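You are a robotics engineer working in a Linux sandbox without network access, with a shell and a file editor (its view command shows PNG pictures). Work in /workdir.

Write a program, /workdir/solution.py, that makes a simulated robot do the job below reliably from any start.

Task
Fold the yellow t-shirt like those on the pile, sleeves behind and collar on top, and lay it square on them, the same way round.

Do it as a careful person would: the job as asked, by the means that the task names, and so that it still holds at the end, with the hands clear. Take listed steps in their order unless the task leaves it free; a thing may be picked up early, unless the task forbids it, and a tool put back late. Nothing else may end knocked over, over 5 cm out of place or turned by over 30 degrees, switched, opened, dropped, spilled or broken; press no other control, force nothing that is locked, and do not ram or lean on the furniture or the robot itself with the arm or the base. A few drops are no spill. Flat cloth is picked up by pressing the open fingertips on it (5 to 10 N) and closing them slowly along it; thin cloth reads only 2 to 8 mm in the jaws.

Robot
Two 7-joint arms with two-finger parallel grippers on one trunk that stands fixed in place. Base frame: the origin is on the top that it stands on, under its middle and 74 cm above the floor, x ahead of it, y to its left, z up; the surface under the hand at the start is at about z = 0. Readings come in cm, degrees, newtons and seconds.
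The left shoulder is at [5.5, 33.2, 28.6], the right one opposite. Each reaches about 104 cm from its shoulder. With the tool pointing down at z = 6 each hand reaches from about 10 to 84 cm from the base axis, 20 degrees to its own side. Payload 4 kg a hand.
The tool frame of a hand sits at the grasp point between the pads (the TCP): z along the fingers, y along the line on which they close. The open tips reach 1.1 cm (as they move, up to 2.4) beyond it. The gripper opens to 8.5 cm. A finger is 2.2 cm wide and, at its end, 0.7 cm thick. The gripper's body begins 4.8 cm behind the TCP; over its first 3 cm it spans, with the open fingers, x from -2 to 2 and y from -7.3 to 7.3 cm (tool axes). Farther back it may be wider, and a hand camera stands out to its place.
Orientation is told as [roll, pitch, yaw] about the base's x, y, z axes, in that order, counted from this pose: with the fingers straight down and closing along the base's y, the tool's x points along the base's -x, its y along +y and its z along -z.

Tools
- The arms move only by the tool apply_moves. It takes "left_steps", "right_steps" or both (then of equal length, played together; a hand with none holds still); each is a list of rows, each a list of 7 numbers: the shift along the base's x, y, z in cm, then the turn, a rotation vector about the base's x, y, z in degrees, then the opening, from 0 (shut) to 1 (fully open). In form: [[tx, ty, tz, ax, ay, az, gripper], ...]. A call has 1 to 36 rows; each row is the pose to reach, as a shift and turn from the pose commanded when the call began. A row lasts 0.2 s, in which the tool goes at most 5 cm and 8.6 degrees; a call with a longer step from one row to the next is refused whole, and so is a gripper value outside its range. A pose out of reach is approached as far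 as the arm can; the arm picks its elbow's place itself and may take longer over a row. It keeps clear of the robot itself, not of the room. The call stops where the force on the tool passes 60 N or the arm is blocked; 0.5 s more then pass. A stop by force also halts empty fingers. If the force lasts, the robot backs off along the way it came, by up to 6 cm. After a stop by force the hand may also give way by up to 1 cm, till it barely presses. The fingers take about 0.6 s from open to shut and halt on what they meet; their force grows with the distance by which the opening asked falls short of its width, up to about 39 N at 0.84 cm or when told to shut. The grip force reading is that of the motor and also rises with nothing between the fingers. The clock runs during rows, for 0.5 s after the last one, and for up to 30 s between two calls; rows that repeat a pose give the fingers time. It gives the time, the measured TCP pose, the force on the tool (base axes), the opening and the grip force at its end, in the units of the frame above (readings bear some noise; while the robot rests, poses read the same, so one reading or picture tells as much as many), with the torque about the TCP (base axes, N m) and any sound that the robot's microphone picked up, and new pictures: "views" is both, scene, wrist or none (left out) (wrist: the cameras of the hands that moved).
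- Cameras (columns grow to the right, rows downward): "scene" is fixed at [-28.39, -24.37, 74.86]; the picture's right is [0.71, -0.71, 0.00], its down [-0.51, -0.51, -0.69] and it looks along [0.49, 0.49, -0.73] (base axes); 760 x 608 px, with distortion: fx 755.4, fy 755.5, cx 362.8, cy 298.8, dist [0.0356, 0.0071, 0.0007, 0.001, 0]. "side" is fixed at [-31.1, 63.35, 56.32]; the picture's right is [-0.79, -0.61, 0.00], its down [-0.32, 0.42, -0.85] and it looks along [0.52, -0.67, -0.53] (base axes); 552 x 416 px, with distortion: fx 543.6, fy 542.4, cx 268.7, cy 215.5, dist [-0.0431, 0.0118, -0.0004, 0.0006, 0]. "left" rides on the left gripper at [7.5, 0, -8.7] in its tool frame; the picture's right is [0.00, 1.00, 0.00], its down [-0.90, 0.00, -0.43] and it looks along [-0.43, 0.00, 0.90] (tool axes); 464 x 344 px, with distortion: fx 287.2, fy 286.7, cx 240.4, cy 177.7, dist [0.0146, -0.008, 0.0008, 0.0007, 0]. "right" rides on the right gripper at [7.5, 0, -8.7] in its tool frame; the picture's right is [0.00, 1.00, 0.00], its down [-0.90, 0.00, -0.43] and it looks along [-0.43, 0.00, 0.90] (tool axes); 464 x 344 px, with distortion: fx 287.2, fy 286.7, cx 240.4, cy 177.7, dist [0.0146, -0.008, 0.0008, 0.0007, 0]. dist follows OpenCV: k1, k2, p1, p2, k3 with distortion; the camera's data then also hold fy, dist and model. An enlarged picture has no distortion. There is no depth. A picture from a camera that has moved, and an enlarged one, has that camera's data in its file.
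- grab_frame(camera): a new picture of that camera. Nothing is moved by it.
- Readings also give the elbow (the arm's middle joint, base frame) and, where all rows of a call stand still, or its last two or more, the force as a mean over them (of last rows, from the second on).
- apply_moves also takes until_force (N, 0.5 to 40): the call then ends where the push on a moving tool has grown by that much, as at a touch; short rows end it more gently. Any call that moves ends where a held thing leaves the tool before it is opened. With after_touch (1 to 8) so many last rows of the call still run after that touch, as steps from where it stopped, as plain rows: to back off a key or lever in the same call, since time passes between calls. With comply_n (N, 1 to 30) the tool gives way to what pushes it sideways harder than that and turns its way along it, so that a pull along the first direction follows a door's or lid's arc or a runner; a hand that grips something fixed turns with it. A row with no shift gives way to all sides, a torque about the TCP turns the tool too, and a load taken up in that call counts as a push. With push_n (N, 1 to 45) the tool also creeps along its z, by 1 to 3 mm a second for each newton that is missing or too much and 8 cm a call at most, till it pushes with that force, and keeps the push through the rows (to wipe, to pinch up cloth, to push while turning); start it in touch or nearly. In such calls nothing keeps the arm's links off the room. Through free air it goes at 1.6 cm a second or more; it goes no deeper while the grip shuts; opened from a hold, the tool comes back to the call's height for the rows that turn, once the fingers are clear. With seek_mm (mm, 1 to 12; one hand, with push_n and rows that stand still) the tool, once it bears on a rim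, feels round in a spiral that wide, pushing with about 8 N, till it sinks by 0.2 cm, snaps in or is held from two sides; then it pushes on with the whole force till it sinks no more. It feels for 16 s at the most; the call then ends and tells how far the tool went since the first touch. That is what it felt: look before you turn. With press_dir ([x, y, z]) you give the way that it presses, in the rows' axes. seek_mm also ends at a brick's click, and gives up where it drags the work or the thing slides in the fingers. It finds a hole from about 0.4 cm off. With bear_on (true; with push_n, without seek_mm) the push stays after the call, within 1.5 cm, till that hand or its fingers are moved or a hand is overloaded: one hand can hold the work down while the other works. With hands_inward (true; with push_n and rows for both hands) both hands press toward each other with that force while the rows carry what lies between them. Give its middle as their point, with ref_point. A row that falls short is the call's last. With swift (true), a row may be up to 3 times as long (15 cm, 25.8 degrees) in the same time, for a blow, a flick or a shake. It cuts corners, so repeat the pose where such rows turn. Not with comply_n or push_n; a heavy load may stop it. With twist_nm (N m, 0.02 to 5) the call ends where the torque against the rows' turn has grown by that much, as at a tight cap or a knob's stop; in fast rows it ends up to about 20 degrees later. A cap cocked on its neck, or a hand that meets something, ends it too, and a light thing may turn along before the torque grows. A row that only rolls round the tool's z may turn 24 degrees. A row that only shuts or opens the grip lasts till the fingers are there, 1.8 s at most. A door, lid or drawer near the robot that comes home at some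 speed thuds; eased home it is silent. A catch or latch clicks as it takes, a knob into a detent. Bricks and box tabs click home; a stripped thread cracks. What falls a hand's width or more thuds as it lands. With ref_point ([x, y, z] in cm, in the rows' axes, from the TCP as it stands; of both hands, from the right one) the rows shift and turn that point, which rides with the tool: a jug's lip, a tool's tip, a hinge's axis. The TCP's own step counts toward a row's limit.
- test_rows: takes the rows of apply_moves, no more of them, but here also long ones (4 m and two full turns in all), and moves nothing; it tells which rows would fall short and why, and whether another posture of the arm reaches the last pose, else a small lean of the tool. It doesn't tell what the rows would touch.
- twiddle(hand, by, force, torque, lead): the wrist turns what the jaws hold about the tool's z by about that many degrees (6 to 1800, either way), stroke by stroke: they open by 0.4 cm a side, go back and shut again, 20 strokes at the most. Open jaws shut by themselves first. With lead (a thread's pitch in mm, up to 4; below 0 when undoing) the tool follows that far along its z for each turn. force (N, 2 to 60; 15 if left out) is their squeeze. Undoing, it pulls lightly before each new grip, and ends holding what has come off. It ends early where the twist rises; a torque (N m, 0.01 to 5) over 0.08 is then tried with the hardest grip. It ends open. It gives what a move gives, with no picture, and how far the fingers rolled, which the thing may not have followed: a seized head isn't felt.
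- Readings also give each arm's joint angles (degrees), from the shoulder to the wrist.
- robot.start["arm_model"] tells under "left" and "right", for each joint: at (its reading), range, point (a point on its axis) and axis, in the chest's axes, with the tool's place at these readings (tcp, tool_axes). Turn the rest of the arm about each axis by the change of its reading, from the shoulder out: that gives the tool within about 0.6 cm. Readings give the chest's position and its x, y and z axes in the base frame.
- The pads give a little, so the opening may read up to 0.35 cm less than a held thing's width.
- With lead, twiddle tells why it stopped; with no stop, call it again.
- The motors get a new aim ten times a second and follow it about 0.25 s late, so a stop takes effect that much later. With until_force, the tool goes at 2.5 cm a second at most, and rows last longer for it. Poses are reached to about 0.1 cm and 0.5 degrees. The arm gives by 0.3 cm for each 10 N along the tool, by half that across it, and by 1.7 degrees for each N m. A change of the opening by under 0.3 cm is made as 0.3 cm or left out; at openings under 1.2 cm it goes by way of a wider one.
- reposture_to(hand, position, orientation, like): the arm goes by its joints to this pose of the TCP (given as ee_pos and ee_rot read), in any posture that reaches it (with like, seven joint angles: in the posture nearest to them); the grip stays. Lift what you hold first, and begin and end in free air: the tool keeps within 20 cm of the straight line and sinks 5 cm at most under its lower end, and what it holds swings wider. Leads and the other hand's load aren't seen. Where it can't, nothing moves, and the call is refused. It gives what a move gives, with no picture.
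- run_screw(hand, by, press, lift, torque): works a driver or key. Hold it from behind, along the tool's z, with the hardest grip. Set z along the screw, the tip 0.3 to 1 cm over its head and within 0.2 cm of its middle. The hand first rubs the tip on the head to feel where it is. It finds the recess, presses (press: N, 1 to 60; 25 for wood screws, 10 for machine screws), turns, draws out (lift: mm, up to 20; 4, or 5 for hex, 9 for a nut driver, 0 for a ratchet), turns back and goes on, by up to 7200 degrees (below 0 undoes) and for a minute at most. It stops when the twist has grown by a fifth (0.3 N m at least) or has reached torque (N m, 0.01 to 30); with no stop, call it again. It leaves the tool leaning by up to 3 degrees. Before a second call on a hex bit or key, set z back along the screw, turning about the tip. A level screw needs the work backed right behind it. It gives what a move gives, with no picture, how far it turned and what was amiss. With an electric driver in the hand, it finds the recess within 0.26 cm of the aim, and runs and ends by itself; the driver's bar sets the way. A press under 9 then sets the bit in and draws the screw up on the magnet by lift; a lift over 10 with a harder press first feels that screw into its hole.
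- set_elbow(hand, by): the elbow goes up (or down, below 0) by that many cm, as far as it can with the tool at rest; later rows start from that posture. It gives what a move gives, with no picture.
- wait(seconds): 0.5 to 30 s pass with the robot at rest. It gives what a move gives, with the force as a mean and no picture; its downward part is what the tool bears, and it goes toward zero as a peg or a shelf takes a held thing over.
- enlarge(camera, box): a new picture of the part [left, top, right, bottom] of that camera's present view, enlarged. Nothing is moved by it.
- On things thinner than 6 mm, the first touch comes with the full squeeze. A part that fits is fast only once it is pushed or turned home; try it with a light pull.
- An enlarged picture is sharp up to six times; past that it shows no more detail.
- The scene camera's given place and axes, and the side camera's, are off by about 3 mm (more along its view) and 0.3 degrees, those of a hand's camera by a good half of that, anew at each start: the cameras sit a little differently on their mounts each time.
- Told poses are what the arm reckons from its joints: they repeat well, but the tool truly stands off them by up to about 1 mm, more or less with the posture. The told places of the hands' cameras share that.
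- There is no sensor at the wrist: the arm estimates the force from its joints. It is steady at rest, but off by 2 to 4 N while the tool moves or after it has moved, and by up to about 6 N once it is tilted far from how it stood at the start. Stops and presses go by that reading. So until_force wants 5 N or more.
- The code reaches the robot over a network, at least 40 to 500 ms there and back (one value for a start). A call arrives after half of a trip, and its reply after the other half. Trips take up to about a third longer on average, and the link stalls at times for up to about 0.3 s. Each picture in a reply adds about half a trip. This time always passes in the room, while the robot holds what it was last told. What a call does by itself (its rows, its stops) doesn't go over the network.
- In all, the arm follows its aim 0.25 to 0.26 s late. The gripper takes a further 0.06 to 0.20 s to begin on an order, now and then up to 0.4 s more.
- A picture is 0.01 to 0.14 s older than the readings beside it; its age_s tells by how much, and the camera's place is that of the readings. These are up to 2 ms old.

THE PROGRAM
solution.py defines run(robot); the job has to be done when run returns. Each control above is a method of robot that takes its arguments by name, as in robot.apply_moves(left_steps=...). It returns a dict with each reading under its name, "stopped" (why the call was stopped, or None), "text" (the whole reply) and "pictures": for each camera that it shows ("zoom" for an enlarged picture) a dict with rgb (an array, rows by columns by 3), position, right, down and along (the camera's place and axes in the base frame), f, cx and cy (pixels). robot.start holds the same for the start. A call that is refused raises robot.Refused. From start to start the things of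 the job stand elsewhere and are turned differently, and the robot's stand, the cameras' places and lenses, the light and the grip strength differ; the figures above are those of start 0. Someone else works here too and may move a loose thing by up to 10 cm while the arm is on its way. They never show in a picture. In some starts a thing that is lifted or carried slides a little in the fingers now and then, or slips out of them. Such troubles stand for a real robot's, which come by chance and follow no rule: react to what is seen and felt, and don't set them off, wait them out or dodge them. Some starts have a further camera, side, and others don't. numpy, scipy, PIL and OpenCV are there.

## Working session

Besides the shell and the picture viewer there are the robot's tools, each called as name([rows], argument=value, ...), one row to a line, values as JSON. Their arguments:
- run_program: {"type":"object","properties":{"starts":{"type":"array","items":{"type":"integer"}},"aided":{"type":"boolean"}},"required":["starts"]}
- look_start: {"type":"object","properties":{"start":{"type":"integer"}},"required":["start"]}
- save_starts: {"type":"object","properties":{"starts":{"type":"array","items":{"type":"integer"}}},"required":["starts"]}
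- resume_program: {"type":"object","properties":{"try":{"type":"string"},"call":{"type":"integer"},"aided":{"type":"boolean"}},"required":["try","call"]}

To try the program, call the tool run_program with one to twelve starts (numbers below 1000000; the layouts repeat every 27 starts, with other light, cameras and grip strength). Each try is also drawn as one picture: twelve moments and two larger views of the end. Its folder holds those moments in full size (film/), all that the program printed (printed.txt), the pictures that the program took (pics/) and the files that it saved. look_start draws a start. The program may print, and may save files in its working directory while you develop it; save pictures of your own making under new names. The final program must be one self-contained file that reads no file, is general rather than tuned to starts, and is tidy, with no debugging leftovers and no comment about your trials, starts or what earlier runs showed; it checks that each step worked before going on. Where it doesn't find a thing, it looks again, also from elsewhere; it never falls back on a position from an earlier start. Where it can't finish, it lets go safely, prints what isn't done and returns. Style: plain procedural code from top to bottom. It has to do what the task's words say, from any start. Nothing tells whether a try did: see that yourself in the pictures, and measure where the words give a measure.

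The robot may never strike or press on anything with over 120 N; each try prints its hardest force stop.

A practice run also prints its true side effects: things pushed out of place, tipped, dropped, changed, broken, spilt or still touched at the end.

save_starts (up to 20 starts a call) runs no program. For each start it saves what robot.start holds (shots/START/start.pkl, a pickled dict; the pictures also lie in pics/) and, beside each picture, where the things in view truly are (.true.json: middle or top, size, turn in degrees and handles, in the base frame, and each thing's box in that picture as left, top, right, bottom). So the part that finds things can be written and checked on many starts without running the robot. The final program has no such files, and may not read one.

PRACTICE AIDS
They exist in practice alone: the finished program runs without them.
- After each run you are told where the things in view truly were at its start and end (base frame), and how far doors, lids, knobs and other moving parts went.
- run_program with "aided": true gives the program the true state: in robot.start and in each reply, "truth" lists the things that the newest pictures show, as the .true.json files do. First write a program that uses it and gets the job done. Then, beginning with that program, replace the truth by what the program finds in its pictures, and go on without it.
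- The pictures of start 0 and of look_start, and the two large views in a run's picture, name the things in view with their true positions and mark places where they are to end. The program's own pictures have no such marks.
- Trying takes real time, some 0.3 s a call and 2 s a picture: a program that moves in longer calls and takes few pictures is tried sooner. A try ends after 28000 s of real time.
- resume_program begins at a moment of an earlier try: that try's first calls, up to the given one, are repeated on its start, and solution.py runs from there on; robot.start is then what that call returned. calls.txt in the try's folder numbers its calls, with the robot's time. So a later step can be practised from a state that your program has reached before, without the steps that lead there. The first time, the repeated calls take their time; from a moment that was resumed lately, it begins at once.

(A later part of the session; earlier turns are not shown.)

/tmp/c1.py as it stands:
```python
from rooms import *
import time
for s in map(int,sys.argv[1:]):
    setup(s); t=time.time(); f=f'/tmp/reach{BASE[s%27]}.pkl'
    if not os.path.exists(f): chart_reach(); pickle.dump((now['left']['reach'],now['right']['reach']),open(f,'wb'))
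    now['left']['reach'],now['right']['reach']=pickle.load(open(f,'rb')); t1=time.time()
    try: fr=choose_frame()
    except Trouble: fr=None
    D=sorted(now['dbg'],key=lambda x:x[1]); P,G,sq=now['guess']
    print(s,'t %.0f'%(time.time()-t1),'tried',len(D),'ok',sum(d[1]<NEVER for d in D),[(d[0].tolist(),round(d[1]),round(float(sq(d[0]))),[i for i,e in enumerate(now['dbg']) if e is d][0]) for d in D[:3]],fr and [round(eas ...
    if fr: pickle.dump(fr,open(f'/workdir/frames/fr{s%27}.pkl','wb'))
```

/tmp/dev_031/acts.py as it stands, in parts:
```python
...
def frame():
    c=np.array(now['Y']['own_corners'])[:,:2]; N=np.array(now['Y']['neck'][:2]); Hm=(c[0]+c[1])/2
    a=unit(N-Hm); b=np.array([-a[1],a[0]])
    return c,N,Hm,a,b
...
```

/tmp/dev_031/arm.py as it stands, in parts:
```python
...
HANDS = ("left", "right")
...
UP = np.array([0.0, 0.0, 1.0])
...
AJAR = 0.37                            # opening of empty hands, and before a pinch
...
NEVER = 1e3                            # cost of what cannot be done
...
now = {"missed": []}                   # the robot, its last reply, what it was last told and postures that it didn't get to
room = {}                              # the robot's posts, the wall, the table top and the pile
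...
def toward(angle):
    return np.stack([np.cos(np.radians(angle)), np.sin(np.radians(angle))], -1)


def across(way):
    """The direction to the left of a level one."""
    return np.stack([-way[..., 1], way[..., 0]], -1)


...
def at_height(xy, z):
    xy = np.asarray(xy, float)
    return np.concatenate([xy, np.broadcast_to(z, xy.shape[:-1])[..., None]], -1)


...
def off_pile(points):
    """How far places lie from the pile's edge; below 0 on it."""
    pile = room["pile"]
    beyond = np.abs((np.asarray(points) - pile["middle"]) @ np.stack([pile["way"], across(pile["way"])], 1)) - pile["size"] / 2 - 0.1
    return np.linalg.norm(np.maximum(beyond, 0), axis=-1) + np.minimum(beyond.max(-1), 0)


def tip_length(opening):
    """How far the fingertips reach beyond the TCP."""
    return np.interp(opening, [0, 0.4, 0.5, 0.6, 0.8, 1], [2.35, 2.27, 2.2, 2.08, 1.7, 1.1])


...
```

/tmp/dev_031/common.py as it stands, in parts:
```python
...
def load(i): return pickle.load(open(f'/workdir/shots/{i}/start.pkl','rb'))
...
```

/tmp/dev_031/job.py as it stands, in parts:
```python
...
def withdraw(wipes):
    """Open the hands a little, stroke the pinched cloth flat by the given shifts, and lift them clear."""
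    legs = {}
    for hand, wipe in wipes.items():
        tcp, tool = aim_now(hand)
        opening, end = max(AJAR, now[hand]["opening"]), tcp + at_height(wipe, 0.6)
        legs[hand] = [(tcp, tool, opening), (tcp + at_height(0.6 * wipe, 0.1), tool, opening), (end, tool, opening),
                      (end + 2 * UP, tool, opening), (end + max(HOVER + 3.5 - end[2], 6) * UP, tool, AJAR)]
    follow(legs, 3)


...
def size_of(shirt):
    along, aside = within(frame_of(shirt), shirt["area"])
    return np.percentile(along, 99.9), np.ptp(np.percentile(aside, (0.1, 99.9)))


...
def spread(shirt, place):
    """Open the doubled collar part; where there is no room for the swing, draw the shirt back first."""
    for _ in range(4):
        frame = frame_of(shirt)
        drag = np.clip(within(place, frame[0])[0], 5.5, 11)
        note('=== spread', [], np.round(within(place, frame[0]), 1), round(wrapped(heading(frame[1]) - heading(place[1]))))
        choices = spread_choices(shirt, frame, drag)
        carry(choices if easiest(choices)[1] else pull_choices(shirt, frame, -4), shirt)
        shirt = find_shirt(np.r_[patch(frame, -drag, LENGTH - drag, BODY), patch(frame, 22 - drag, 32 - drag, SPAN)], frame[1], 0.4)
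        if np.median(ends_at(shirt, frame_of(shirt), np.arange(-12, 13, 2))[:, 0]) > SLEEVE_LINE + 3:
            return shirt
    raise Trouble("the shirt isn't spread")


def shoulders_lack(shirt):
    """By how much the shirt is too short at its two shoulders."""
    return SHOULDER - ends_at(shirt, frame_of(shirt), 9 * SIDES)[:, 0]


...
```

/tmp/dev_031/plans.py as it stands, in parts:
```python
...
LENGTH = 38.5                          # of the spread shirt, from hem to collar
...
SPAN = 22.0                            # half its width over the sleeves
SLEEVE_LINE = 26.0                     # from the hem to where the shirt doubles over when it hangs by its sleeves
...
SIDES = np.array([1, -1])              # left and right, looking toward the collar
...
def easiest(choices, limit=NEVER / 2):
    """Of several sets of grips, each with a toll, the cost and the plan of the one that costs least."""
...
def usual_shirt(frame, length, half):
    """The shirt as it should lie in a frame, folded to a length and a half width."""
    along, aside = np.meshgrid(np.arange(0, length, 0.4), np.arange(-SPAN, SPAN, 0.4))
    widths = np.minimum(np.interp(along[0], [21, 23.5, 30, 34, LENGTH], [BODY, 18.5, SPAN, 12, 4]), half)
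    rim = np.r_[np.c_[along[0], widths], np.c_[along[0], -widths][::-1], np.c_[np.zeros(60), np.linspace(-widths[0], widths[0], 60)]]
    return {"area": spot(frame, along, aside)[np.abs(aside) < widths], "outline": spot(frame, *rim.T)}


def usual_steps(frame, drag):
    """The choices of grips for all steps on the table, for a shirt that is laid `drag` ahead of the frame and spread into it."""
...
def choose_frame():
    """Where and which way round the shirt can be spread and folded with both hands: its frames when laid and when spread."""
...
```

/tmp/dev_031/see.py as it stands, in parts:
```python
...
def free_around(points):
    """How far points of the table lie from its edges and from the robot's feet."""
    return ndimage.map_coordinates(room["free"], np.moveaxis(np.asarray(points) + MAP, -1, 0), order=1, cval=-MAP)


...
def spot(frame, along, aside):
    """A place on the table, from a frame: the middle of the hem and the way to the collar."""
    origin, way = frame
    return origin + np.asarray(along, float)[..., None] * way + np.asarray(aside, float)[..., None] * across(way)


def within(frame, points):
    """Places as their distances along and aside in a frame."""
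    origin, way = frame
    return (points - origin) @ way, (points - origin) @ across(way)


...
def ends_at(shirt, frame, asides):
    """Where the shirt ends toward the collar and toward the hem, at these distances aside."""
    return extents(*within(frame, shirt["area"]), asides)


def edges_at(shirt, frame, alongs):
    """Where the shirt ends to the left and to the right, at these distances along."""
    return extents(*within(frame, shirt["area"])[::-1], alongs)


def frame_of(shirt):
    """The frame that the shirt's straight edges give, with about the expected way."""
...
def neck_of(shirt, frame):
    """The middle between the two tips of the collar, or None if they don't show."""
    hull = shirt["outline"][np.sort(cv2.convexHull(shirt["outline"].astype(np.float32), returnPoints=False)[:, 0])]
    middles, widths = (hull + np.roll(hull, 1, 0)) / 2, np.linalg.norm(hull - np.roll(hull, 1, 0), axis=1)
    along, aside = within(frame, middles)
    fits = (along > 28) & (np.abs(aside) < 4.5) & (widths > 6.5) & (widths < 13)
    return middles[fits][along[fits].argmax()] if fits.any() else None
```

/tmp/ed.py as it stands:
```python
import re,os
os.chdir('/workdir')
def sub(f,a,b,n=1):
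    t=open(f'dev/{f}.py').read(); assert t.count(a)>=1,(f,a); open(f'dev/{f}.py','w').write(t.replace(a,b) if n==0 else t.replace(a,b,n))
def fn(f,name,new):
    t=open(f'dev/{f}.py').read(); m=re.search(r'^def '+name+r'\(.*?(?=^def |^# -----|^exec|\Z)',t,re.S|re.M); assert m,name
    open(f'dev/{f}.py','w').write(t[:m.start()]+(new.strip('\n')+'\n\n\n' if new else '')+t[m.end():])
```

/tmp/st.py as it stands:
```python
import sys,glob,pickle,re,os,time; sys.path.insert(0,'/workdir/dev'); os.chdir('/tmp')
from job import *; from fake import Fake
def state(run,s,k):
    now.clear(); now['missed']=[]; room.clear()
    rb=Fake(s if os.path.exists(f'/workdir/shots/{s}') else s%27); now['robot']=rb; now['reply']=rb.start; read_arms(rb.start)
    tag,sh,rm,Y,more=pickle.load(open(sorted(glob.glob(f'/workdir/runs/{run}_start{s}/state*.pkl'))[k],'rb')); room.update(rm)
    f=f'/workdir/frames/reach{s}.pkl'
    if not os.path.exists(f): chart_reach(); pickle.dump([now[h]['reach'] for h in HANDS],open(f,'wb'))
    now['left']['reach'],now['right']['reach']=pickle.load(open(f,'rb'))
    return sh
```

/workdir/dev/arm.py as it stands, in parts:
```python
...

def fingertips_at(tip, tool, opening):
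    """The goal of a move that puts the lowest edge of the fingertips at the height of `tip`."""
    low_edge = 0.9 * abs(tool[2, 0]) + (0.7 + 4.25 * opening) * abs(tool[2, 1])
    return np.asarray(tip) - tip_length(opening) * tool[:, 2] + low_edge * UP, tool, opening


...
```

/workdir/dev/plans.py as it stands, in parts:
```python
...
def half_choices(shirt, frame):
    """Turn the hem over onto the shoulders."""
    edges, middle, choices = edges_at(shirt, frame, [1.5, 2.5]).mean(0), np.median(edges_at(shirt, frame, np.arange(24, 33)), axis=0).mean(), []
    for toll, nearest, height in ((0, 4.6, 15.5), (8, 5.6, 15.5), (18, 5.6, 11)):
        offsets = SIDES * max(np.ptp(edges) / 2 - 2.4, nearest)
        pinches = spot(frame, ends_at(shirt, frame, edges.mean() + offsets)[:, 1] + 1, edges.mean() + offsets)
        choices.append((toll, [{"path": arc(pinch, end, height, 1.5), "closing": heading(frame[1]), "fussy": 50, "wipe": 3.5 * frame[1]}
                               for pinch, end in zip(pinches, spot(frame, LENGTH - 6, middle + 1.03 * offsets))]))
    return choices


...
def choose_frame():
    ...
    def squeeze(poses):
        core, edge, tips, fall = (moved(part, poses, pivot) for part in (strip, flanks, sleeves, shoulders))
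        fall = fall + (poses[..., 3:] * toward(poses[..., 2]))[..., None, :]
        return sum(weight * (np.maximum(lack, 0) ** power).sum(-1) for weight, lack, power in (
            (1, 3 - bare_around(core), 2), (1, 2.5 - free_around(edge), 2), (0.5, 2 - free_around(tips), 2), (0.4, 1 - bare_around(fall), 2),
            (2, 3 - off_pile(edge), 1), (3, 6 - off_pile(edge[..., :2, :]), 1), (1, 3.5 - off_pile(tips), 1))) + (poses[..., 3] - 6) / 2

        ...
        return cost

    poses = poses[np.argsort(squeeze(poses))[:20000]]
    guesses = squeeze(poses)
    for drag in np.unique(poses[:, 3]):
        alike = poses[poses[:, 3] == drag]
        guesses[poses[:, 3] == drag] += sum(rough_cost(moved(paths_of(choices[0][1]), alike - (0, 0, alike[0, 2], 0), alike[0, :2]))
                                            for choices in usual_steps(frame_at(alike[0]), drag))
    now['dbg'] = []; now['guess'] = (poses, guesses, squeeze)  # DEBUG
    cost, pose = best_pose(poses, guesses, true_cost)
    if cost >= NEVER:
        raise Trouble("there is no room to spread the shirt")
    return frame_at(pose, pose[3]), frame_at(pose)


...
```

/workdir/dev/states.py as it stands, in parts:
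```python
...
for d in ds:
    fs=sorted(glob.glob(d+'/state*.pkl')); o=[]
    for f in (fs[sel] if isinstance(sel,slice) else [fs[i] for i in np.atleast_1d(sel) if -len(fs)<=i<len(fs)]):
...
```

View /workdir/dev/v.png

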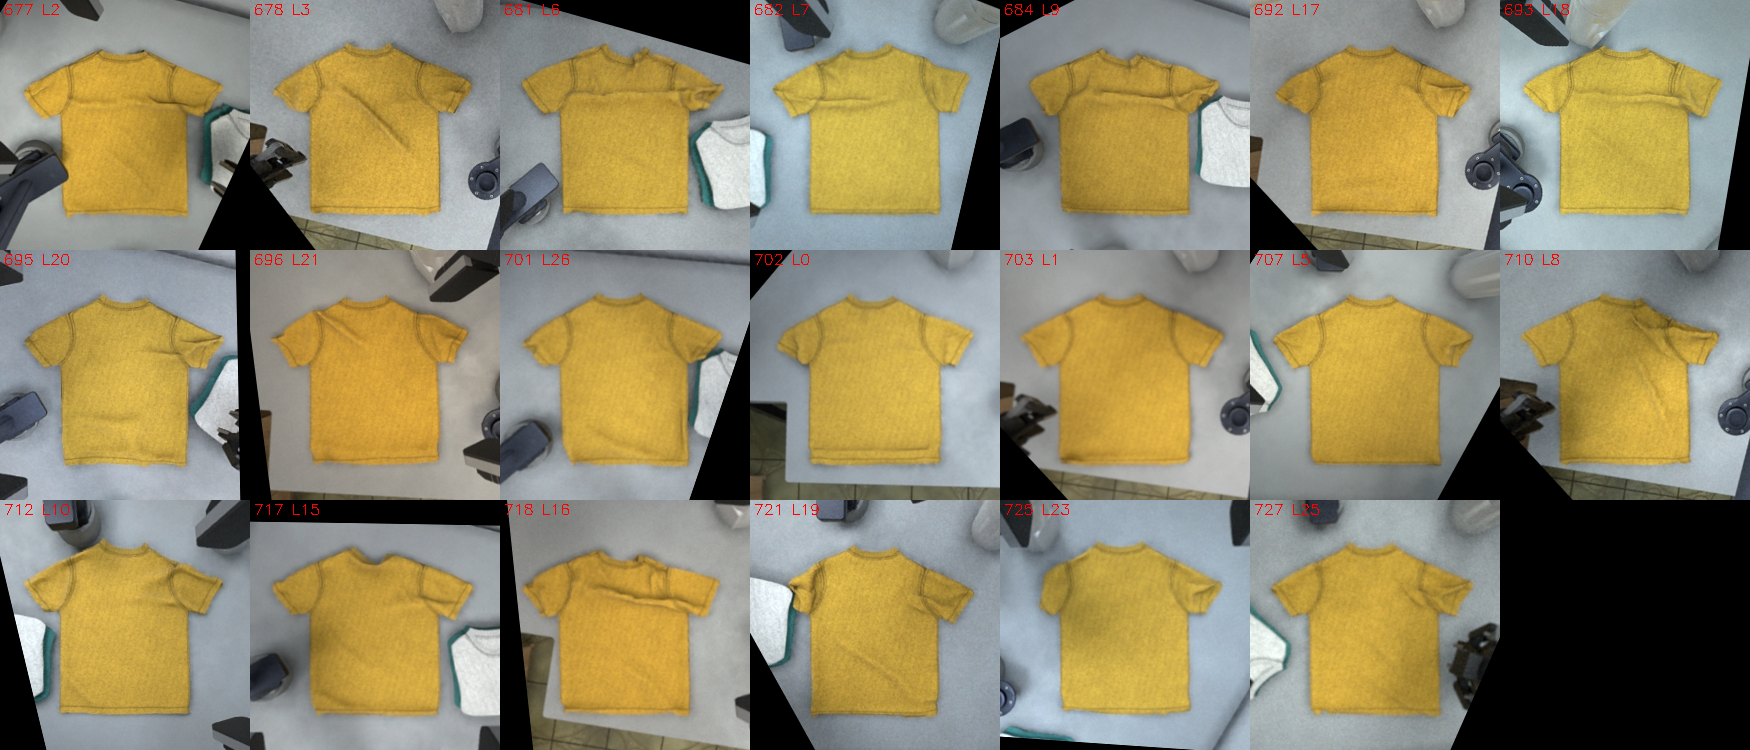

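```bash
cd /workdir && cat /tmp/rooms.py; cat > /tmp/m1.py <<'E'
from st import *
o=[]
for run,s in (('031',724),('031',714),('031',721),('031',725)):
    sh=state(run,s,0); K=4
    v=np.zeros((180,180,3),np.uint8); v[room['free']>0]=(150,150,150)
    v=cv2.resize(v[::-1,::-1],None,fx=K,fy=K,interpolation=cv2.INTER_NEAREST)
    to=lambda q:((90-np.asarray(q)[...,::-1])*K).astype(np.int32)
    p=room['pile']; cv2.polylines(v,[to(spot((p['middle'],p['way']),np.array([1,1,-1,-1])*p['size'][0]/2,np.array([1,-1,-1,1])*p['size'][1]/2))],True,(255,255,255),2)
    cv2.line(v,tuple(to(p['middle']).tolist()),tuple(to(p['middle']+10*p['way']).tolist()),(255,255,255),2)
    for x,y,z,r in room['posts']:
        if z<35: cv2.circle(v,tuple(to([x,y]).tolist()),int(r*K),(255,100,0),1)
    for h in HANDS: cv2.circle(v,tuple(to(now[h]['model']['shoulder'][:2]).tolist()),3,(0,0,255),-1)
    n,d=room['walls']; a=n[0]*d[0]; cv2.line(v,tuple(to(a-100*across(n[0])).tolist()),tuple(to(a+100*across(n[0])).tolist()),(0,0,255),2)
    t=open(f'/workdir/runs/{run}_start{s}/log.txt').read(); m=re.search(r'place \[(.*?)\] (\S+)',t); c=np.array(m[1].split(),float); w=toward(float(m[2])); fr=(c-19.25*w,w)
    cv2.polylines(v,[to(usual_shirt(fr,LENGTH,SPAN)['outline'])],True,(0,220,255),1)
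    cv2.polylines(v,[to(sh['outline'])],True,(0,120,255),1)
    R=np.maximum(now['left']['reach'][...,0],now['right']['reach'][...,0])
    for i,j in zip(*np.nonzero(R<8)): cv2.circle(v,tuple(to([-90+3*i,-90+3*j]).tolist()),1,(0,160,0),-1)
    cv2.putText(v,str(s),(5,20),0,0.7,(255,255,255),2); o.append(v[40:680,40:680])
cv2.imwrite('/workdir/dev/v.png',np.vstack([np.hstack(o[:2]),np.hstack(o[2:])]))
E
export OMP_NUM_THREADS=1 OPENBLAS_NUM_THREADS=1; cd /tmp && python m1.py; cd /workdir; sed -n '213,232p' runs/031_start714/log.txt | cut -c1-220; grep -h '=== spread' runs/02[2-9]*/log.txt runs/03*/log.txt -m1 | sed 's/.*spread//' | tr -d '[]' | awk '{a+=$1;b+=$2;c+=$3;bb+=$2*$2;n++} END{print n,a/n,b/n,sqrt(bb/n-b*b/n/n),c/n}'
```

```text
import sys,glob,pickle,re,os; sys.path.insert(0,'/workdir/dev'); os.chdir('/tmp')
from plans import *; from fake import Fake; from walls import *; import common
BASE={}
for l in (0,1,3,8,14,16,17,21,24): BASE[l]=27
for l in (2,4,6,9,11,12,13,15,20,26): BASE[l]=29
for l in (5,7,10,19,25): BASE[l]=34
BASE.update({18:45,22:49,23:50})
def setup(s):
    """room of layout s%27: the map of its stance with the true pile; the heap moved to its true place"""
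    l=s%27; b=BASE[l]; now.clear(); now['missed']=[]; room.clear()
    rb=Fake(l); now['robot']=rb; now['reply']=rb.start
    r,sh=pickle.load(open(f'/tmp/room{b}.pkl','rb')); room.update(r); read_arms(rb.start)
    if l not in (18,22,23):
        T=common.truth(l); T0=common.truth(b%27); w=T['folded white t-shirt']
        room['pile']=dict(room['pile'],middle=np.array(w['centre'][:2]),way=toward(w['yaw']+90.))
        y,y0=T['yellow t-shirt'],T0['yellow t-shirt']; d=lambda y:heading(np.array(y['neck'][:2])-y['own_corners'][0][:2])
        sh=dict(sh,**{k:moved(sh[k],np.r_[y['centre'][:2],d(y)-d(y0)],np.array(y0['centre'][:2])) for k in ('area','outline')})
    return sh
[2054s t=349.7] === spread [-0.1 -2.2] 3 
[2056s t=349.7] plan 35.0 {'left': ([-36.8, 29.3, 0.1], [0.0, 0.0, -1.0], 0), 'right': ([-26.1, 13.9, 0.1], [0.0, 0.0, -1.0], 0)} 
[2061s t=354.6] hop left [157, 33, -26, 105, 20, 46, 37] 
[2069s t=360.8] hop right [138, 47, 27, 76, -22, 62, 21] 
[2070s t=360.8] test every row is in reach 
[2071s t=360.8] moved? 0.0 0.08000000000000002 244.40000000000003 
[2077s t=362.9] move True 
     left [-36.7, 29.32, 2.52] [-0.1, -0.1, -49.6] F [0.3, -0.9, 4.4] open 3.2 [160, 43, -22, 109, 28, 33, 29]
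     right [-26.17, 14.01, 2.57] [-0.3, 0.3, -49.7] F [-1.6, -0.5, 5.8] open 3.2 [135, 53, 20, 80, -22, 51, 22]
     own [[-22.1, 8.0, 0.2], [-39.2, 29.6, 0.2], [-25.3, 53.2, 1.2], [0.4, 18.8, 0.5]] neck [-20.7, 30.3, 2.0] open 0.7 top 3.5
[2136s t=368.6] move True 
     left [-36.73, 29.33, 2.61] [-0.2, 0.0, -49.9] F [1.1, -0.3, 5.4] open 0.54 [160, 43, -22, 109, 28, 33, 29]
     right [-26.2, 14.0, 2.54] [-0.2, 0.4, -49.7] F [-1.7, 0.3, 2.9] open 0.0 [135, 53, 20, 80, -22, 50, 22]
     own [[-23.6, 7.0, 0.3], [-38.5, 30.5, 0.2], [-25.9, 52.3, 1.2], [-1.0, 17.1, 0.6]] neck [-21.7, 29.4, 2.0] open 0.69 top 3.5
[2161s t=371.9] move True 
     left [-36.69, 29.34, 12.56] [-0.2, 0.0, -49.8] F [2.1, -1.3, 0.6] open 3.13 [154, 33, -30, 105, 22, 48, 35]
     right [-26.13, 13.98, 12.53] [-0.2, 0.4, -49.7] F [-0.7, 0.8, 0.3] open 3.2 [136, 45, 23, 76, -19, 62, 19]
     own [[-23.3, 7.0, 0.2], [-39.4, 29.4, 0.2], [-25.9, 52.3, 1.2], [-1.0, 17.1, 0.6]] neck [-21.7, 29.4, 2.0] open 0.7 top 3.5
[2161s t=371.9] carried False 0 10 
[2165s t=375.6] hop left [155, 6, -38, 137, 5, 39, 84] 
58 7.08793 -0.434483 1.15737 0.724138
```

View /workdir/dev/v.png

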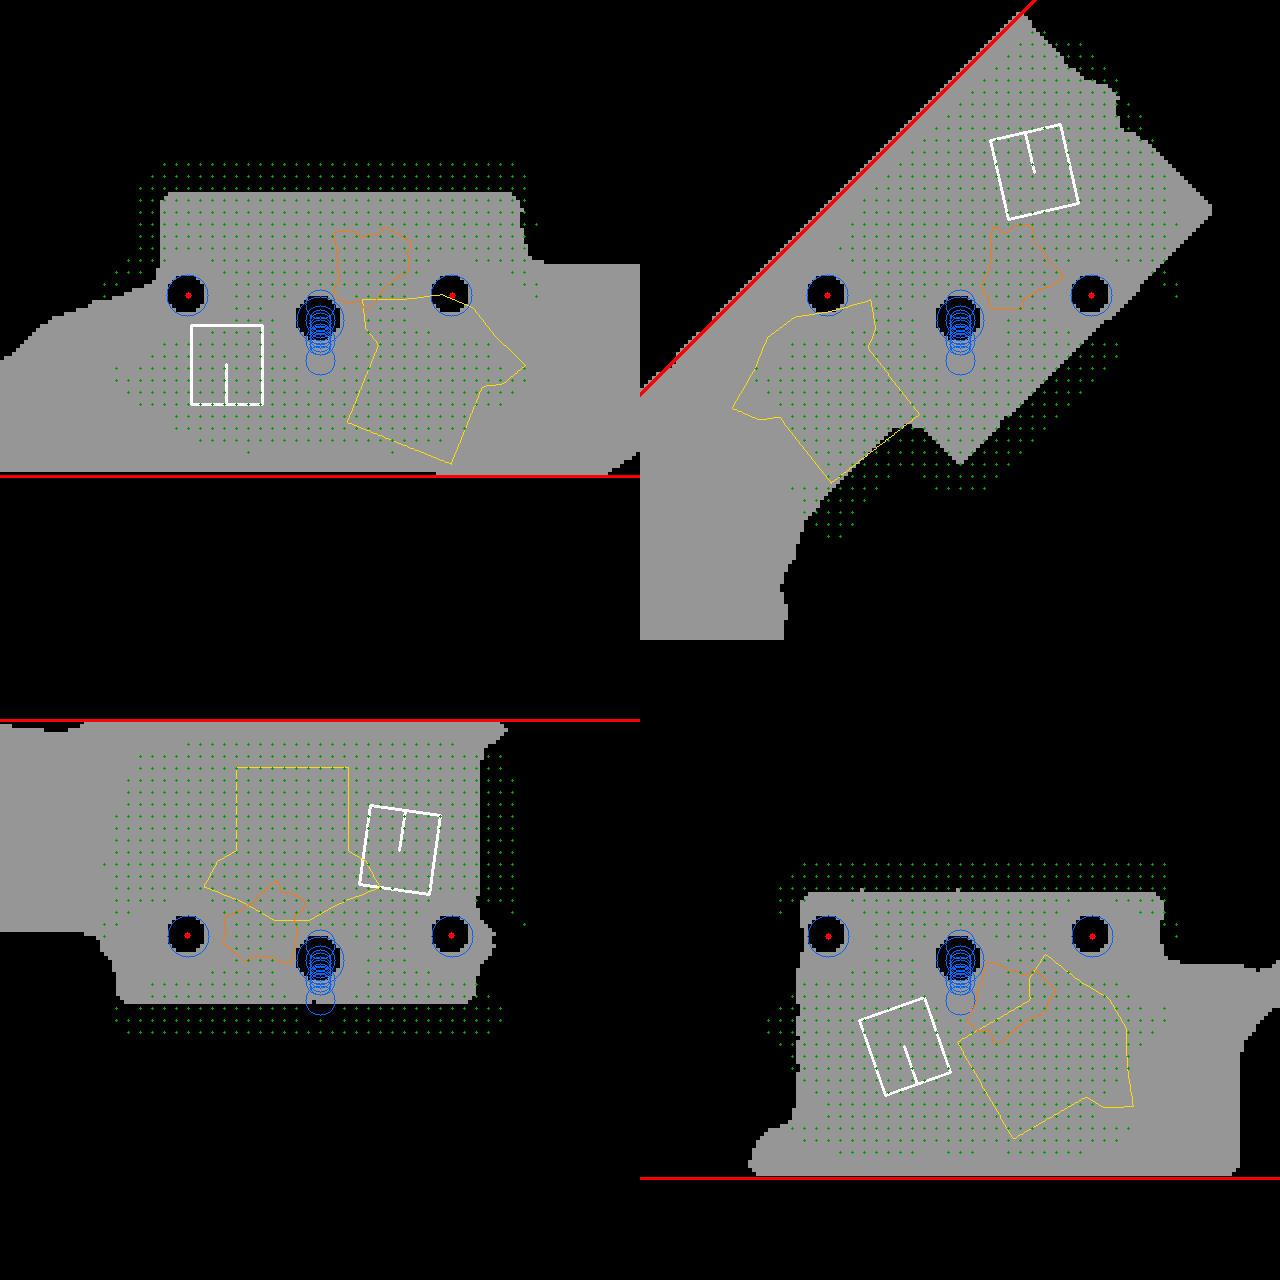

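```bash
cd /workdir && python - <<'E'
import sys; sys.path.insert(0,'/tmp')
from ed import *
sub('plans','(1, 3.5 - off_pile(tips), 1)))','(1, 3.5 - off_pile(tips), 1), (3, 4.5 - off_pile(tips[..., 2:6, :]), 1)))')
sub('arm','''def fingertips_at(tip, tool, opening):
    """The goal of a move that puts the lowest edge of the fingertips at the height of `tip`."""
    low_edge = 0.9 * abs(tool[2, 0]) + (0.7 + 4.25 * opening) * abs(tool[2, 1])
    return np.asarray(tip) - tip_length(opening) * tool[:, 2] + low_edge * UP, tool, opening
''','''def low_edge(tool, opening):
    """How far the lowest edge of a slanted hand's fingertips lies below their middle."""
    return 0.9 * abs(tool[2, 0]) + (0.7 + 4.25 * opening) * abs(tool[2, 1])


def fingertips_at(tip, tool, opening):
    """The goal of a move that puts the lowest edge of the fingertips at the height of `tip`."""
    return np.asarray(tip) - tip_length(opening) * tool[:, 2] + low_edge(tool, opening) * UP, tool, opening
''')
sub('job','''        opening, end = max(AJAR, now[hand]["opening"]), tcp + at_height(wipe, 0.6)
''','''        opening = max(AJAR, now[hand]["opening"])
        tcp = tcp + (low_edge(tool, opening) - low_edge(tool, now[hand]["opening"])) * UP
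        end = tcp + at_height(wipe, 0.6)
''')
E
cat > /tmp/t16.py <<'E'
import sys,glob,re,pickle; sys.path.insert(0,'/workdir/dev')
from job import *
for r in sys.argv[1:]:
  for d in sorted(glob.glob(f'/workdir/runs/{r}_start*'),key=lambda d:int(d.split('start')[-1])%27):
    best=None
    for f in sorted(glob.glob(d+'/state*.pkl')):
        tag,sh,rm,Y,more=pickle.load(open(f,'rb')); room.update(rm)
        if size_of(sh)[0]>33 and size_of(sh)[1]<22: best=sh,Y
    if best is None: continue
    sh,Y=best; fr=frame_of(sh); mid=np.median(edges_at(sh,fr,np.arange(24,33)),axis=0).mean()
    E=ends_at(sh,fr,mid+np.arange(-6,6.1,1.5))[:,0]
    print(d[-3:],'len %.1f'%size_of(sh)[0],'true neck %.1f'%within(fr,np.array(Y['neck'][:2]))[0],E.round(1),'mean %.1f'%E.mean(),'sh %.1f'%E[[0,-1]].mean())
E
python /tmp/t16.py 027 030 031
```

```text
648 len 37.8 true neck 37.2 [36.9 37.8 37.8 37.  36.8 36.8 37.2 38.2 38.1] mean 37.4 sh 37.5
649 len 36.7 true neck 36.2 [36.9 36.2 35.8 35.7 35.9 36.4 37.  36.  35.7] mean 36.2 sh 36.3
651 len 37.9 true neck 37.1 [37.3 37.9 37.5 37.2 37.1 37.3 37.8 38.4 37.4] mean 37.5 sh 37.3
657 len 37.0 true neck 36.5 [36.2 37.2 37.4 36.5 36.2 36.1 36.3 36.7 37.1] mean 36.6 sh 36.7
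660 len 35.8 true neck 32.9 [35.6 35.6 34.6 33.9 33.7 34.8 36.3 36.2 35.7] mean 35.2 sh 35.6
662 len 37.7 true neck 37.0 [36.9 37.8 37.4 37.  36.8 37.1 37.6 38.2 37.6] mean 37.4 sh 37.3
663 len 37.7 true neck 36.7 [37.  38.  37.5 36.8 36.5 36.7 37.1 37.9 38.1] mean 37.3 sh 37.5
665 len 37.6 true neck 37.3 [37.4 37.2 36.8 36.8 37.  37.1 37.8 38.1 37.2] mean 37.3 sh 37.3
668 len 37.7 true neck 37.1 [37.7 37.9 37.2 36.9 36.9 37.2 37.7 38.2 37.4] mean 37.5 sh 37.6
669 len 37.5 true neck 37.6 [37.3 37.5 37.  36.9 36.9 37.1 37.7 37.9 37. ] mean 37.2 sh 37.1
672 len 37.5 true neck 36.7 [36.3 36.9 36.4 36.1 36.4 36.9 37.5 37.9 37.3] mean 36.9 sh 36.8
677 len 37.3 true neck 36.3 [36.9 37.3 36.7 36.3 36.3 36.5 37.2 37.7 37.3] mean 36.9 sh 37.1
678 len 38.0 true neck 36.9 [37.8 37.1 36.6 36.6 36.9 37.7 38.6 37.9 37. ] mean 37.4 sh 37.4
681 len 36.7 true neck 34.5 [34.9 35.9 36.  34.7 34.5 34.8 35.5 36.7 37. ] mean 35.6 sh 36.0
682 len 37.6 true neck 36.5 [37.6 38.  37.4 36.7 36.4 36.4 36.9 37.5 36.7] mean 37.1 sh 37.1
684 len 36.9 true neck 35.0 [35.8 36.3 35.6 34.9 35.  35.6 36.8 37.4 37. ] mean 36.1 sh 36.4
692 len 37.9 true neck 37.6 [37.6 37.8 37.3 37.  37.1 37.3 37.9 38.4 37.5] mean 37.6 sh 37.6
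693 len 37.1 true neck 36.1 [36.5 37.1 37.1 36.5 36.1 36.3 36.5 37.5 37.3] mean 36.8 sh 36.9
695 len 38.3 true neck 37.4 [37.  38.1 38.2 37.4 37.1 37.3 37.8 38.5 38.7] mean 37.8 sh 37.9
696 len 37.6 true neck 37.1 [37.4 37.2 36.8 36.7 36.8 37.3 38.  37.7 37. ] mean 37.2 sh 37.2
701 len 37.4 true neck 37.0 [37.  37.2 36.6 36.4 36.4 36.8 37.4 37.8 37.1] mean 37.0 sh 37.1
702 len 37.6 true neck 36.7 [37.3 36.9 36.6 36.5 36.7 37.1 38.  38.1 37. ] mean 37.1 sh 37.2
703 len 38.3 true neck 37.7 [37.3 38.3 38.2 37.6 37.4 37.5 37.8 38.6 38.7] mean 37.9 sh 38.0
707 len 37.9 true neck 37.4 [37.6 38.2 37.6 37.1 37.1 37.2 37.8 38.2 37.3] mean 37.6 sh 37.5
710 len 38.1 true neck 37.5 [35.5 37.2 37.1 37.  37.1 37.4 37.7 38.4 38.5] mean 37.3 sh 37.0
712 len 38.0 true neck 37.4 [36.6 37.9 37.4 37.  36.9 37.  37.2 38.1 38.6] mean 37.4 sh 37.6
717 len 37.6 true neck 37.2 [37.3 37.8 37.3 36.7 36.7 36.9 37.4 38.  37.4] mean 37.3 sh 37.4
718 len 36.3 true neck 34.6 [35.3 35.5 34.6 34.5 34.6 35.1 36.2 36.6 36.5] mean 35.4 sh 35.9
721 len 36.9 true neck 36.7 [37.2 37.1 36.6 36.2 36.2 36.2 36.7 37.  36. ] mean 36.6 sh 36.6
725 len 37.8 true neck 37.2 [37.4 37.9 37.4 37.  36.9 37.1 37.6 38.2 37.7] mean 37.5 sh 37.5
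727 len 37.3 true neck 36.9 [36.3 37.4 37.3 36.6 36.4 36.5 36.8 37.4 37.7] mean 36.9 sh 37.0
```

```bash
cd /workdir && python - <<'E'
import sys; sys.path.insert(0,'/tmp')
from ed import *
sub('plans','''    for toll, nearest, height in ((0, 4.6, 15.5), (8, 5.6, 15.5), (18, 5.6, 11)):''','''    neck = min(ends_at(shirt, frame, middle + np.arange(-2, 3))[:, 0].min(), LENGTH - 1.5)
    for toll, nearest, height in ((0, 4.6, 15.5), (8, 5.6, 15.5), (18, 5.6, 11)):''')
sub('plans','spot(frame, LENGTH - 6, middle + 1.03 * offsets)','spot(frame, neck - 4.1, middle + 1.03 * offsets)')
sub('job','''        if np.median(ends_at(shirt, frame_of(shirt), np.arange(-12, 13, 2))[:, 0]) > SLEEVE_LINE + 3:
            return shirt''','''        frame = frame_of(shirt)
        overhang = 6 * (free_around(frame[0]) < 0.5)        # a hem that hangs over the table's edge doesn't show
        if np.median(ends_at(shirt, frame, np.arange(-12, 13, 2))[:, 0]) + overhang > SLEEVE_LINE + 3:
            return shirt''')
E
cat > /tmp/a1.py <<'E'
from st import *
for k in (2,3,4,5,6):
    sh=state('031',714,k); fr=frame_of(sh)
    print(k,free_around(fr[0]).round(1) if 0 else free_around(fr[0][None]),np.median(ends_at(sh,fr,np.arange(-12,13,2))[:,0]).round(1),size_of(sh),shoulders_lack(sh),neck_of(sh,fr))
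E
cd /tmp; export OMP_NUM_THREADS=1 OPENBLAS_NUM_THREADS=1; python a1.py; python -c "
import pickle,numpy as np
for l in (12,22,18):
    f=pickle.load(open(f'/workdir/frames_030/fr{l}.pkl','rb'))[1]; print(l,f[0]+19.25*f[1],np.degrees(np.arctan2(*f[1][::-1])))"
```

```text
2 [5.77470706] 27.3 (np.float64(27.615247790109912), np.float64(44.2529665833151)) [9.19453725 8.14413508] None
3 [-0.10686185] 27.3 (np.float64(28.120493786146014), np.float64(43.481835309887664)) [8.49376009 8.49059759] None
4 [-1.52098375] 26.0 (np.float64(26.748188680917075), np.float64(43.418653382997874)) [9.72480244 9.80411614] None
5 [-1.34949008] 27.9 (np.float64(29.205660608669955), np.float64(43.284737572915375)) [8.21325644 9.66160396] [-9.47597248 37.85682884]
6 [-1.55200375] 27.3 (np.float64(27.89496769744814), np.float64(43.51956863285799)) [ 9.48095484 10.84186591] None
12 [25.  1.] -142.5
22 [-15. -23.] -30.00000000000003
18 [-19. -21.] -45.000000000000014
```

```bash
cd /workdir && python - <<'E'
import sys; sys.path.insert(0,'/tmp')
from ed import *
sub('job','''        frame = frame_of(shirt)
        overhang = 6 * (free_around(frame[0]) < 0.5)        # a hem that hangs over the table's edge doesn't show
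        if np.median(ends_at(shirt, frame, np.arange(-12, 13, 2))[:, 0]) + overhang > SLEEVE_LINE + 3:
            return shirt''','''        ends = ends_at(shirt, frame_of(shirt), np.arange(-12, 13, 2))[:, 0]
        if np.median(ends) > SLEEVE_LINE + 3 or ends[4:-4].mean() > ends[[0, -1]].max() + 2:        # longer now, or the collar stands out
            return shirt''')
sub('plans',"now['dbg'] = []; now['guess'] = (poses, guesses, squeeze)  # DEBUG","now['dbg'] = []; now['guess'] = (poses, guesses, squeeze, true_cost, frame_at)  # DEBUG")
E
cat > /tmp/c2.py <<'E'
from st import *
for a in sys.argv[1:]:
    run,s=a.split(':'); s=int(s); sh=state(run,s,0); t1=time.time()
    try: fr=choose_frame()
    except Trouble: fr=None
    D=sorted(now['dbg'],key=lambda x:x[1]); P,G,sq,tc,fa=now['guess']; order=[id(d) for d in now['dbg']]
    print(s,s%27,'t %.0f'%(time.time()-t1),'tried',len(D),'ok',sum(d[1]<NEVER for d in D),[(d[0].tolist(),round(d[1]),round(float(sq(d[0]))),order.index(id(d))) for d in D[:2]],fr and [round(easiest(g)[0]) for g in usual_steps(fr[1],D[0][0][3])],
          'tip %.1f'%off_pile(spot(fr[1],28,22*SIDES)).min(),flush=True)
    if s%27==12:
        for pose in ((25,1,217.5,6),(25,1,217.5,9.5),(23,1,217.5,6),(25,3,217.5,6)):
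            pose=np.array(pose,float); i=np.abs(P-pose).sum(1).argmin(); print(pose,P[i],'guess',G[i].round(1),'rank',(G<G[i]).sum(),'sq',sq(pose).round(1),[round(easiest(g)[0]) for g in usual_steps(fa(pose),pose[3])])
E
cd /tmp; export OMP_NUM_THREADS=1 OPENBLAS_NUM_THREADS=1; sed -i 's/P,G,sq=now/P,G,sq,*_=now/' c1.py; (timeout 560 python c2.py 031:714 031:717 > o1.txt 2>&1 &  timeout 560 python c2.py 031:721 031:712 031:707 031:727 030:682 > o2.txt 2>&1; wait); cat o1.txt o2.txt
```

```text
714 12 t 85 tried 211 ok 1 [([-17.0, 33.0, 37.5, 6.0], 188, 37, 34), ([-23.0, 39.0, 120.0, 6.0], 1000, 0, 30)] [53, 13, 26, 27, 33] tip 39.4
[ 25.    1.  217.5   6. ] [ 15.    3.  217.5   6. ] guess 165.3 rank 1694 sq 122.8 [11, 10, 66, 5, 23]
[ 25.    1.  217.5   9.5] [ 15.    3.  217.5   9.5] guess 168.4 rank 1922 sq 117.0 [14, 32, 66, 5, 23]
[ 23.    1.  217.5   6. ] [ 15.    3.  217.5   6. ] guess 165.3 rank 1694 sq 115.3 [12, 10, 1000, 5, 43]
[ 25.    3.  217.5   6. ] [ 15.    3.  217.5   6. ] guess 165.3 rank 1694 sq 126.1 [17, 11, 1000, 7, 31]
717 15 t 50 tried 86 ok 2 [([25.0, -3.0, 60.0, 6.0], 58, 4, 1), ([23.0, -5.0, 60.0, 6.0], 80, 3, 0)] [12, 11, 10, 14, 6] tip 8.3
721 19 t 63 tried 51 ok 8 [([31.0, 13.0, 165.0, 6.0], 39, 0, 16), ([31.0, 17.0, 165.0, 6.0], 40, 0, 42)] [10, 4, 12, 4, 9] tip 4.2
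712 10 t 65 tried 58 ok 4 [([27.0, 11.0, 172.5, 6.0], 43, 7, 22), ([27.0, 13.0, 172.5, 6.0], 46, 2, 36)] [11, 4, 8, 3, 11] tip 4.8
707 5 t 46 tried 39 ok 3 [([29.0, 9.0, 172.5, 6.0], 31, 2, 4), ([29.0, 11.0, 180.0, 6.0], 32, 0, 2)] [6, 4, 8, 2, 9] tip 5.1
727 25 t 56 tried 44 ok 4 [([29.0, 9.0, 172.5, 6.0], 29, 1, 33), ([29.0, 9.0, 180.0, 6.0], 31, 0, 0)] [6, 4, 8, 2, 9] tip 7.8
682 7 t 70 tried 57 ok 4 [([27.0, 9.0, 165.0, 6.0], 35, 4, 49), ([29.0, 7.0, 165.0, 6.0], 39, 4, 1)] [8, 4, 8, 2, 8] tip 7.8
```

```bash
cd /workdir && for f in runs/0[123]*/log.txt; do n=$(grep -c 'flat size' $f); m=$(grep -c '=== lay' $f); if [ $m -gt 1 ]; then echo $f | cut -c6-18; grep -E 'laid|flat size|RESULT|TROUBLE' $f | sed 's/\[[0-9]*s t=[0-9.]*\]//' | tr '\n' '|' | tr -s ' ' | cut -c1-330; echo; fi; done 2>/dev/null | tail -40
```

```text
019_start326/
 laid 11.2 41.1 print 0.28 | laid 11.8 42.3 print 0.20000000000000004 | laid 11.3 39.6 print 30.000000000000007 | laid 11.2 30.1 print 0.24000000000000005 | TROUBLE the shirt isn't laid out |

019_start377/
 laid 11.0 37.4 print 26.720000000000006 | laid 13.8 25.6 print 0.5200000000000001 | laid 21.8 26.9 print 1.0000000000000002 | laid 32.3 30.4 print 23.320000000000004 | TROUBLE the shirt isn't laid out |

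021_start500/
 laid 20.0 21.7 print 0.24000000000000005 | laid 26.9 41.2 print 0.4000000000000001 | TROUBLE enough |

022_start596/
 laid 28.9 28.4 print 0.28 | laid 20.2 19.6 print 0.7600000000000001 | laid 21.6 18.3 print 0.12000000000000002 | laid 22.2 19.8 print 0.16000000000000003 | TROUBLE the shirt isn't laid out |

022_start607/
 laid 21.3 22.9 print 2.0400000000000005 | laid 23.9 39.5 print 25.520000000000007 | RESULT [-0.4 -1. 1.4 -0.2] 0 [18.9 19.8] |

022_start612/
 laid 25.8 36.1 print 0.32000000000000006 | laid 27.4 42.0 print 0.28 | TROUBLE too slow |

023_start643/
 laid 28.3 41.8 print 0 [ 0.3 -1.8] | flat size [35.1 42.7] [1. 3.] True | laid 25.0 37.5 print 0 [ 4. -1.8] | laid 23.2 42.6 print 0 [4.5 0.3] | TROUBLE the shirt isn't spread |

030_start690/
 laid 26.0 19.4 print 0 [7. 1.4] | laid 21.1 31.6 print 1 [ 8.5 -7.7] | laid 17.4 41.2 print 0 [10.3 -0.9] | laid 19.3 42.4 print 1 [ 8.6 -6.1] | TROUBLE the shirt isn't laid out |

031_start724/
 laid 26.9 42.4 print 0 [ 0. -2.1] | flat size [32.1 39.7] [4.4 4.7] True | laid 27.8 42.9 print 0 [ 0.2 -3.2] | TROUBLE the hands can't reach |
```

```bash
cat > /tmp/c3.py <<'E'
from st import *
import plans
run,s,part=sys.argv[1],int(sys.argv[2]),int(sys.argv[3]); sh=state(run,s,0)
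plans.best_pose=lambda *a:(0,np.array([0,0,0,6.])); choose_frame(); P,G,sq,tc,fa=now['guess']
xs,ys,hs=eval(sys.argv[4]); P=np.stack(np.meshgrid(xs,ys,hs,[6.0]),-1).reshape(-1,4).astype(float); S=sq(P); o=np.argsort(S); o=o[S[o]<130][part::2]; print(len(o),flush=True)
for i in o:
    st=usual_steps(fa(P[i]),6.0); c=[]
    for k in (0,4,3,2,1):
        c.append(round(easiest(st[k],120)[0]))
        if c[-1]>=1000 and k not in (3,4): break
    print(P[i].tolist(),'sq',round(S[i]),'spread,right,left,half,lay',c,flush=True)
E
cd /tmp; export OMP_NUM_THREADS=1 OPENBLAS_NUM_THREADS=1; for p in 0 1; do timeout 570 python c3.py 031 724 $p 'np.arange(-21,-10,2),np.arange(-45,-16,2),np.arange(-90,16,7.5)' > o$p.txt 2>&1 & done; wait; wc -l o0.txt o1.txt; head -1 o0.txt; cat o0.txt o1.txt | grep -v '\[1000\]' | sort -t' ' -k6 -n | head -50
```

```text
  519 o0.txt
  520 o1.txt
 1039 total
625
624
625
[-15.0, -35.0, -90.0, 6.0] sq 0 spread,right,left,half,lay [64, 48, 50, 43, 1000]
[-15.0, -37.0, -90.0, 6.0] sq 0 spread,right,left,half,lay [69, 50, 37, 1000]
[-17.0, -35.0, -90.0, 6.0] sq 0 spread,right,left,half,lay [78, 64, 30, 75, 1000]
[-17.0, -37.0, -90.0, 6.0] sq 0 spread,right,left,half,lay [84, 66, 24, 1000]
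[-17.0, -33.0, -90.0, 6.0] sq 1 spread,right,left,half,lay [75, 64, 41, 1000]
[-15.0, -33.0, -90.0, 6.0] sq 2 spread,right,left,half,lay [71, 47, 60, 39, 1000]
[-17.0, -31.0, -90.0, 6.0] sq 2 spread,right,left,half,lay [70, 64, 1000, 48, 1000]
[-17.0, -29.0, -90.0, 6.0] sq 5 spread,right,left,half,lay [53, 69, 1000, 33, 1000]
[-15.0, -31.0, -90.0, 6.0] sq 6 spread,right,left,half,lay [63, 47, 1000, 1000]
[-13.0, -35.0, -90.0, 6.0] sq 7 spread,right,left,half,lay [78, 33, 72, 38, 1000]
[-13.0, -37.0, -90.0, 6.0] sq 7 spread,right,left,half,lay [84, 32, 52, 39, 1000]
[-19.0, -21.0, -82.5, 6.0] sq 8 spread,right,left,half,lay [74, 1000, 1000, 1000]
[-19.0, -29.0, -82.5, 6.0] sq 9 spread,right,left,half,lay [74, 1000, 1000, 48, 1000]
[-17.0, -27.0, -90.0, 6.0] sq 10 spread,right,left,half,lay [53, 68, 1000, 1000]
[-13.0, -33.0, -90.0, 6.0] sq 11 spread,right,left,half,lay [75, 32, 1000, 44, 1000]
[-17.0, -45.0, -7.5, 6.0] sq 11 spread,right,left,half,lay [86, 1000, 1000, 1000]
[-15.0, -29.0, -90.0, 6.0] sq 12 spread,right,left,half,lay [67, 46, 1000, 31, 1000]
[-19.0, -31.0, -90.0, 6.0] sq 12 spread,right,left,half,lay [67, 85, 1000, 41, 1000]
[-19.0, -29.0, -90.0, 6.0] sq 13 spread,right,left,half,lay [71, 85, 1000, 54, 1000]
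[-19.0, -27.0, -82.5, 6.0] sq 14 spread,right,left,half,lay [57, 1000, 1000, 1000]
[-15.0, -45.0, -7.5, 6.0] sq 15 spread,right,left,half,lay [101, 1000, 1000, 1000]
[-17.0, -43.0, -15.0, 6.0] sq 15 spread,right,left,half,lay [89, 1000, 1000, 1000]
[-19.0, -27.0, -90.0, 6.0] sq 15 spread,right,left,half,lay [54, 84, 1000, 1000]
[-19.0, -25.0, -82.5, 6.0] sq 16 spread,right,left,half,lay [62, 1000, 1000, 1000]
[-17.0, -29.0, -82.5, 6.0] sq 17 spread,right,left,half,lay [100, 86, 1000, 1000]
[-15.0, -27.0, -90.0, 6.0] sq 18 spread,right,left,half,lay [66, 46, 1000, 41, 1000]
[-17.0, -25.0, -90.0, 6.0] sq 18 spread,right,left,half,lay [80, 67, 1000, 1000]
[-17.0, -45.0, -15.0, 6.0] sq 18 spread,right,left,half,lay [94, 1000, 1000, 1000]
[-19.0, -25.0, -90.0, 6.0] sq 18 spread,right,left,half,lay [50, 84, 1000, 1000]
[-13.0, -31.0, -90.0, 6.0] sq 19 spread,right,left,half,lay [81, 31, 1000, 45, 1000]
[-19.0, -29.0, -75.0, 6.0] sq 19 spread,right,left,half,lay [96, 1000, 1000, 1000]
[-21.0, -29.0, -82.5, 6.0] sq 19 spread,right,left,half,lay [57, 1000, 1000, 1000]
[-17.0, -21.0, -82.5, 6.0] sq 20 spread,right,left,half,lay [93, 82, 1000, 1000]
[-17.0, -27.0, -82.5, 6.0] sq 21 spread,right,left,half,lay [83, 82, 1000, 1000]
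[-19.0, -27.0, -75.0, 6.0] sq 21 spread,right,left,half,lay [98, 1000, 87, 1000]
[-21.0, -21.0, -82.5, 6.0] sq 21 spread,right,left,half,lay [81, 1000, 1000, 1000]
[-21.0, -27.0, -82.5, 6.0] sq 21 spread,right,left,half,lay [60, 1000, 1000, 1000]
[-15.0, -29.0, -82.5, 6.0] sq 22 spread,right,left,half,lay [79, 51, 1000, 34, 1000]
[-17.0, -29.0, -75.0, 6.0] sq 22 spread,right,left,half,lay [95, 1000, 76, 48, 1000]
[-15.0, -27.0, -82.5, 6.0] sq 23 spread,right,left,half,lay [79, 50, 1000, 1000]
[-19.0, -23.0, -90.0, 6.0] sq 23 spread,right,left,half,lay [65, 83, 1000, 1000]
[-21.0, -23.0, -82.5, 6.0] sq 23 spread,right,left,half,lay [97, 1000, 1000, 1000]
[-15.0, -45.0, -30.0, 6.0] sq 24 spread,right,left,half,lay [109, 1000, 1000, 1000]
[-17.0, -25.0, -82.5, 6.0] sq 25 spread,right,left,half,lay [70, 81, 1000, 1000]
[-15.0, -17.0, -37.5, 6.0] sq 27 spread,right,left,half,lay [71, 37, 29, 64, 1000]
[-17.0, -19.0, 7.5, 6.0] sq 27 spread,right,left,half,lay [58, 1000, 1000, 1000]
[-17.0, -43.0, -7.5, 6.0] sq 27 spread,right,left,half,lay [85, 1000, 1000, 1000]
[-15.0, -19.0, -45.0, 6.0] sq 28 spread,right,left,half,lay [81, 43, 21, 51, 1000]
```

```bash
cd /tmp; cat o0.txt o1.txt | grep -v '\[1000\]' | grep -E 'lay \[[0-9]+, [0-9]+, [0-9]+, [0-9]+, [0-9]{1,3}\]' | sort -t' ' -k6 -n | head -50; tail -1 o0.txt
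```

```text
[-11.0, -41.0, 15.0, 6.0] sq 32 spread,right,left,half,lay [84, 1000, 1000, 74, 34]
[-13.0, -31.0, -15.0, 6.0] sq 36 spread,right,left,half,lay [75, 105, 33, 65, 19]
[-13.0, -29.0, -22.5, 6.0] sq 37 spread,right,left,half,lay [70, 1000, 24, 59, 32]
[-13.0, -33.0, -7.5, 6.0] sq 37 spread,right,left,half,lay [68, 1000, 35, 70, 16]
[-11.0, -25.0, -30.0, 6.0] sq 39 spread,right,left,half,lay [81, 44, 21, 51, 46]
[-13.0, -27.0, -30.0, 6.0] sq 40 spread,right,left,half,lay [72, 52, 16, 54, 44]
[-13.0, -31.0, -7.5, 6.0] sq 47 spread,right,left,half,lay [74, 105, 28, 75, 17]
[-13.0, -29.0, -15.0, 6.0] sq 50 spread,right,left,half,lay [64, 86, 18, 52, 25]
[-15.0, -31.0, -22.5, 6.0] sq 51 spread,right,left,half,lay [73, 1000, 23, 90, 52]
[-13.0, -27.0, -22.5, 6.0] sq 55 spread,right,left,half,lay [61, 1000, 13, 46, 32]
[-13.0, -25.0, -30.0, 6.0] sq 58 spread,right,left,half,lay [59, 39, 15, 44, 51]
[-13.0, -27.0, -15.0, 6.0] sq 58 spread,right,left,half,lay [65, 67, 26, 50, 25]
[-13.0, -25.0, -22.5, 6.0] sq 65 spread,right,left,half,lay [54, 49, 23, 39, 41]
[-13.0, -23.0, -30.0, 6.0] sq 69 spread,right,left,half,lay [54, 39, 19, 42, 66]
[-19.0, -35.0, 15.0, 6.0] sq 73 spread,right,left,half,lay [100, 1000, 72, 1000]
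```

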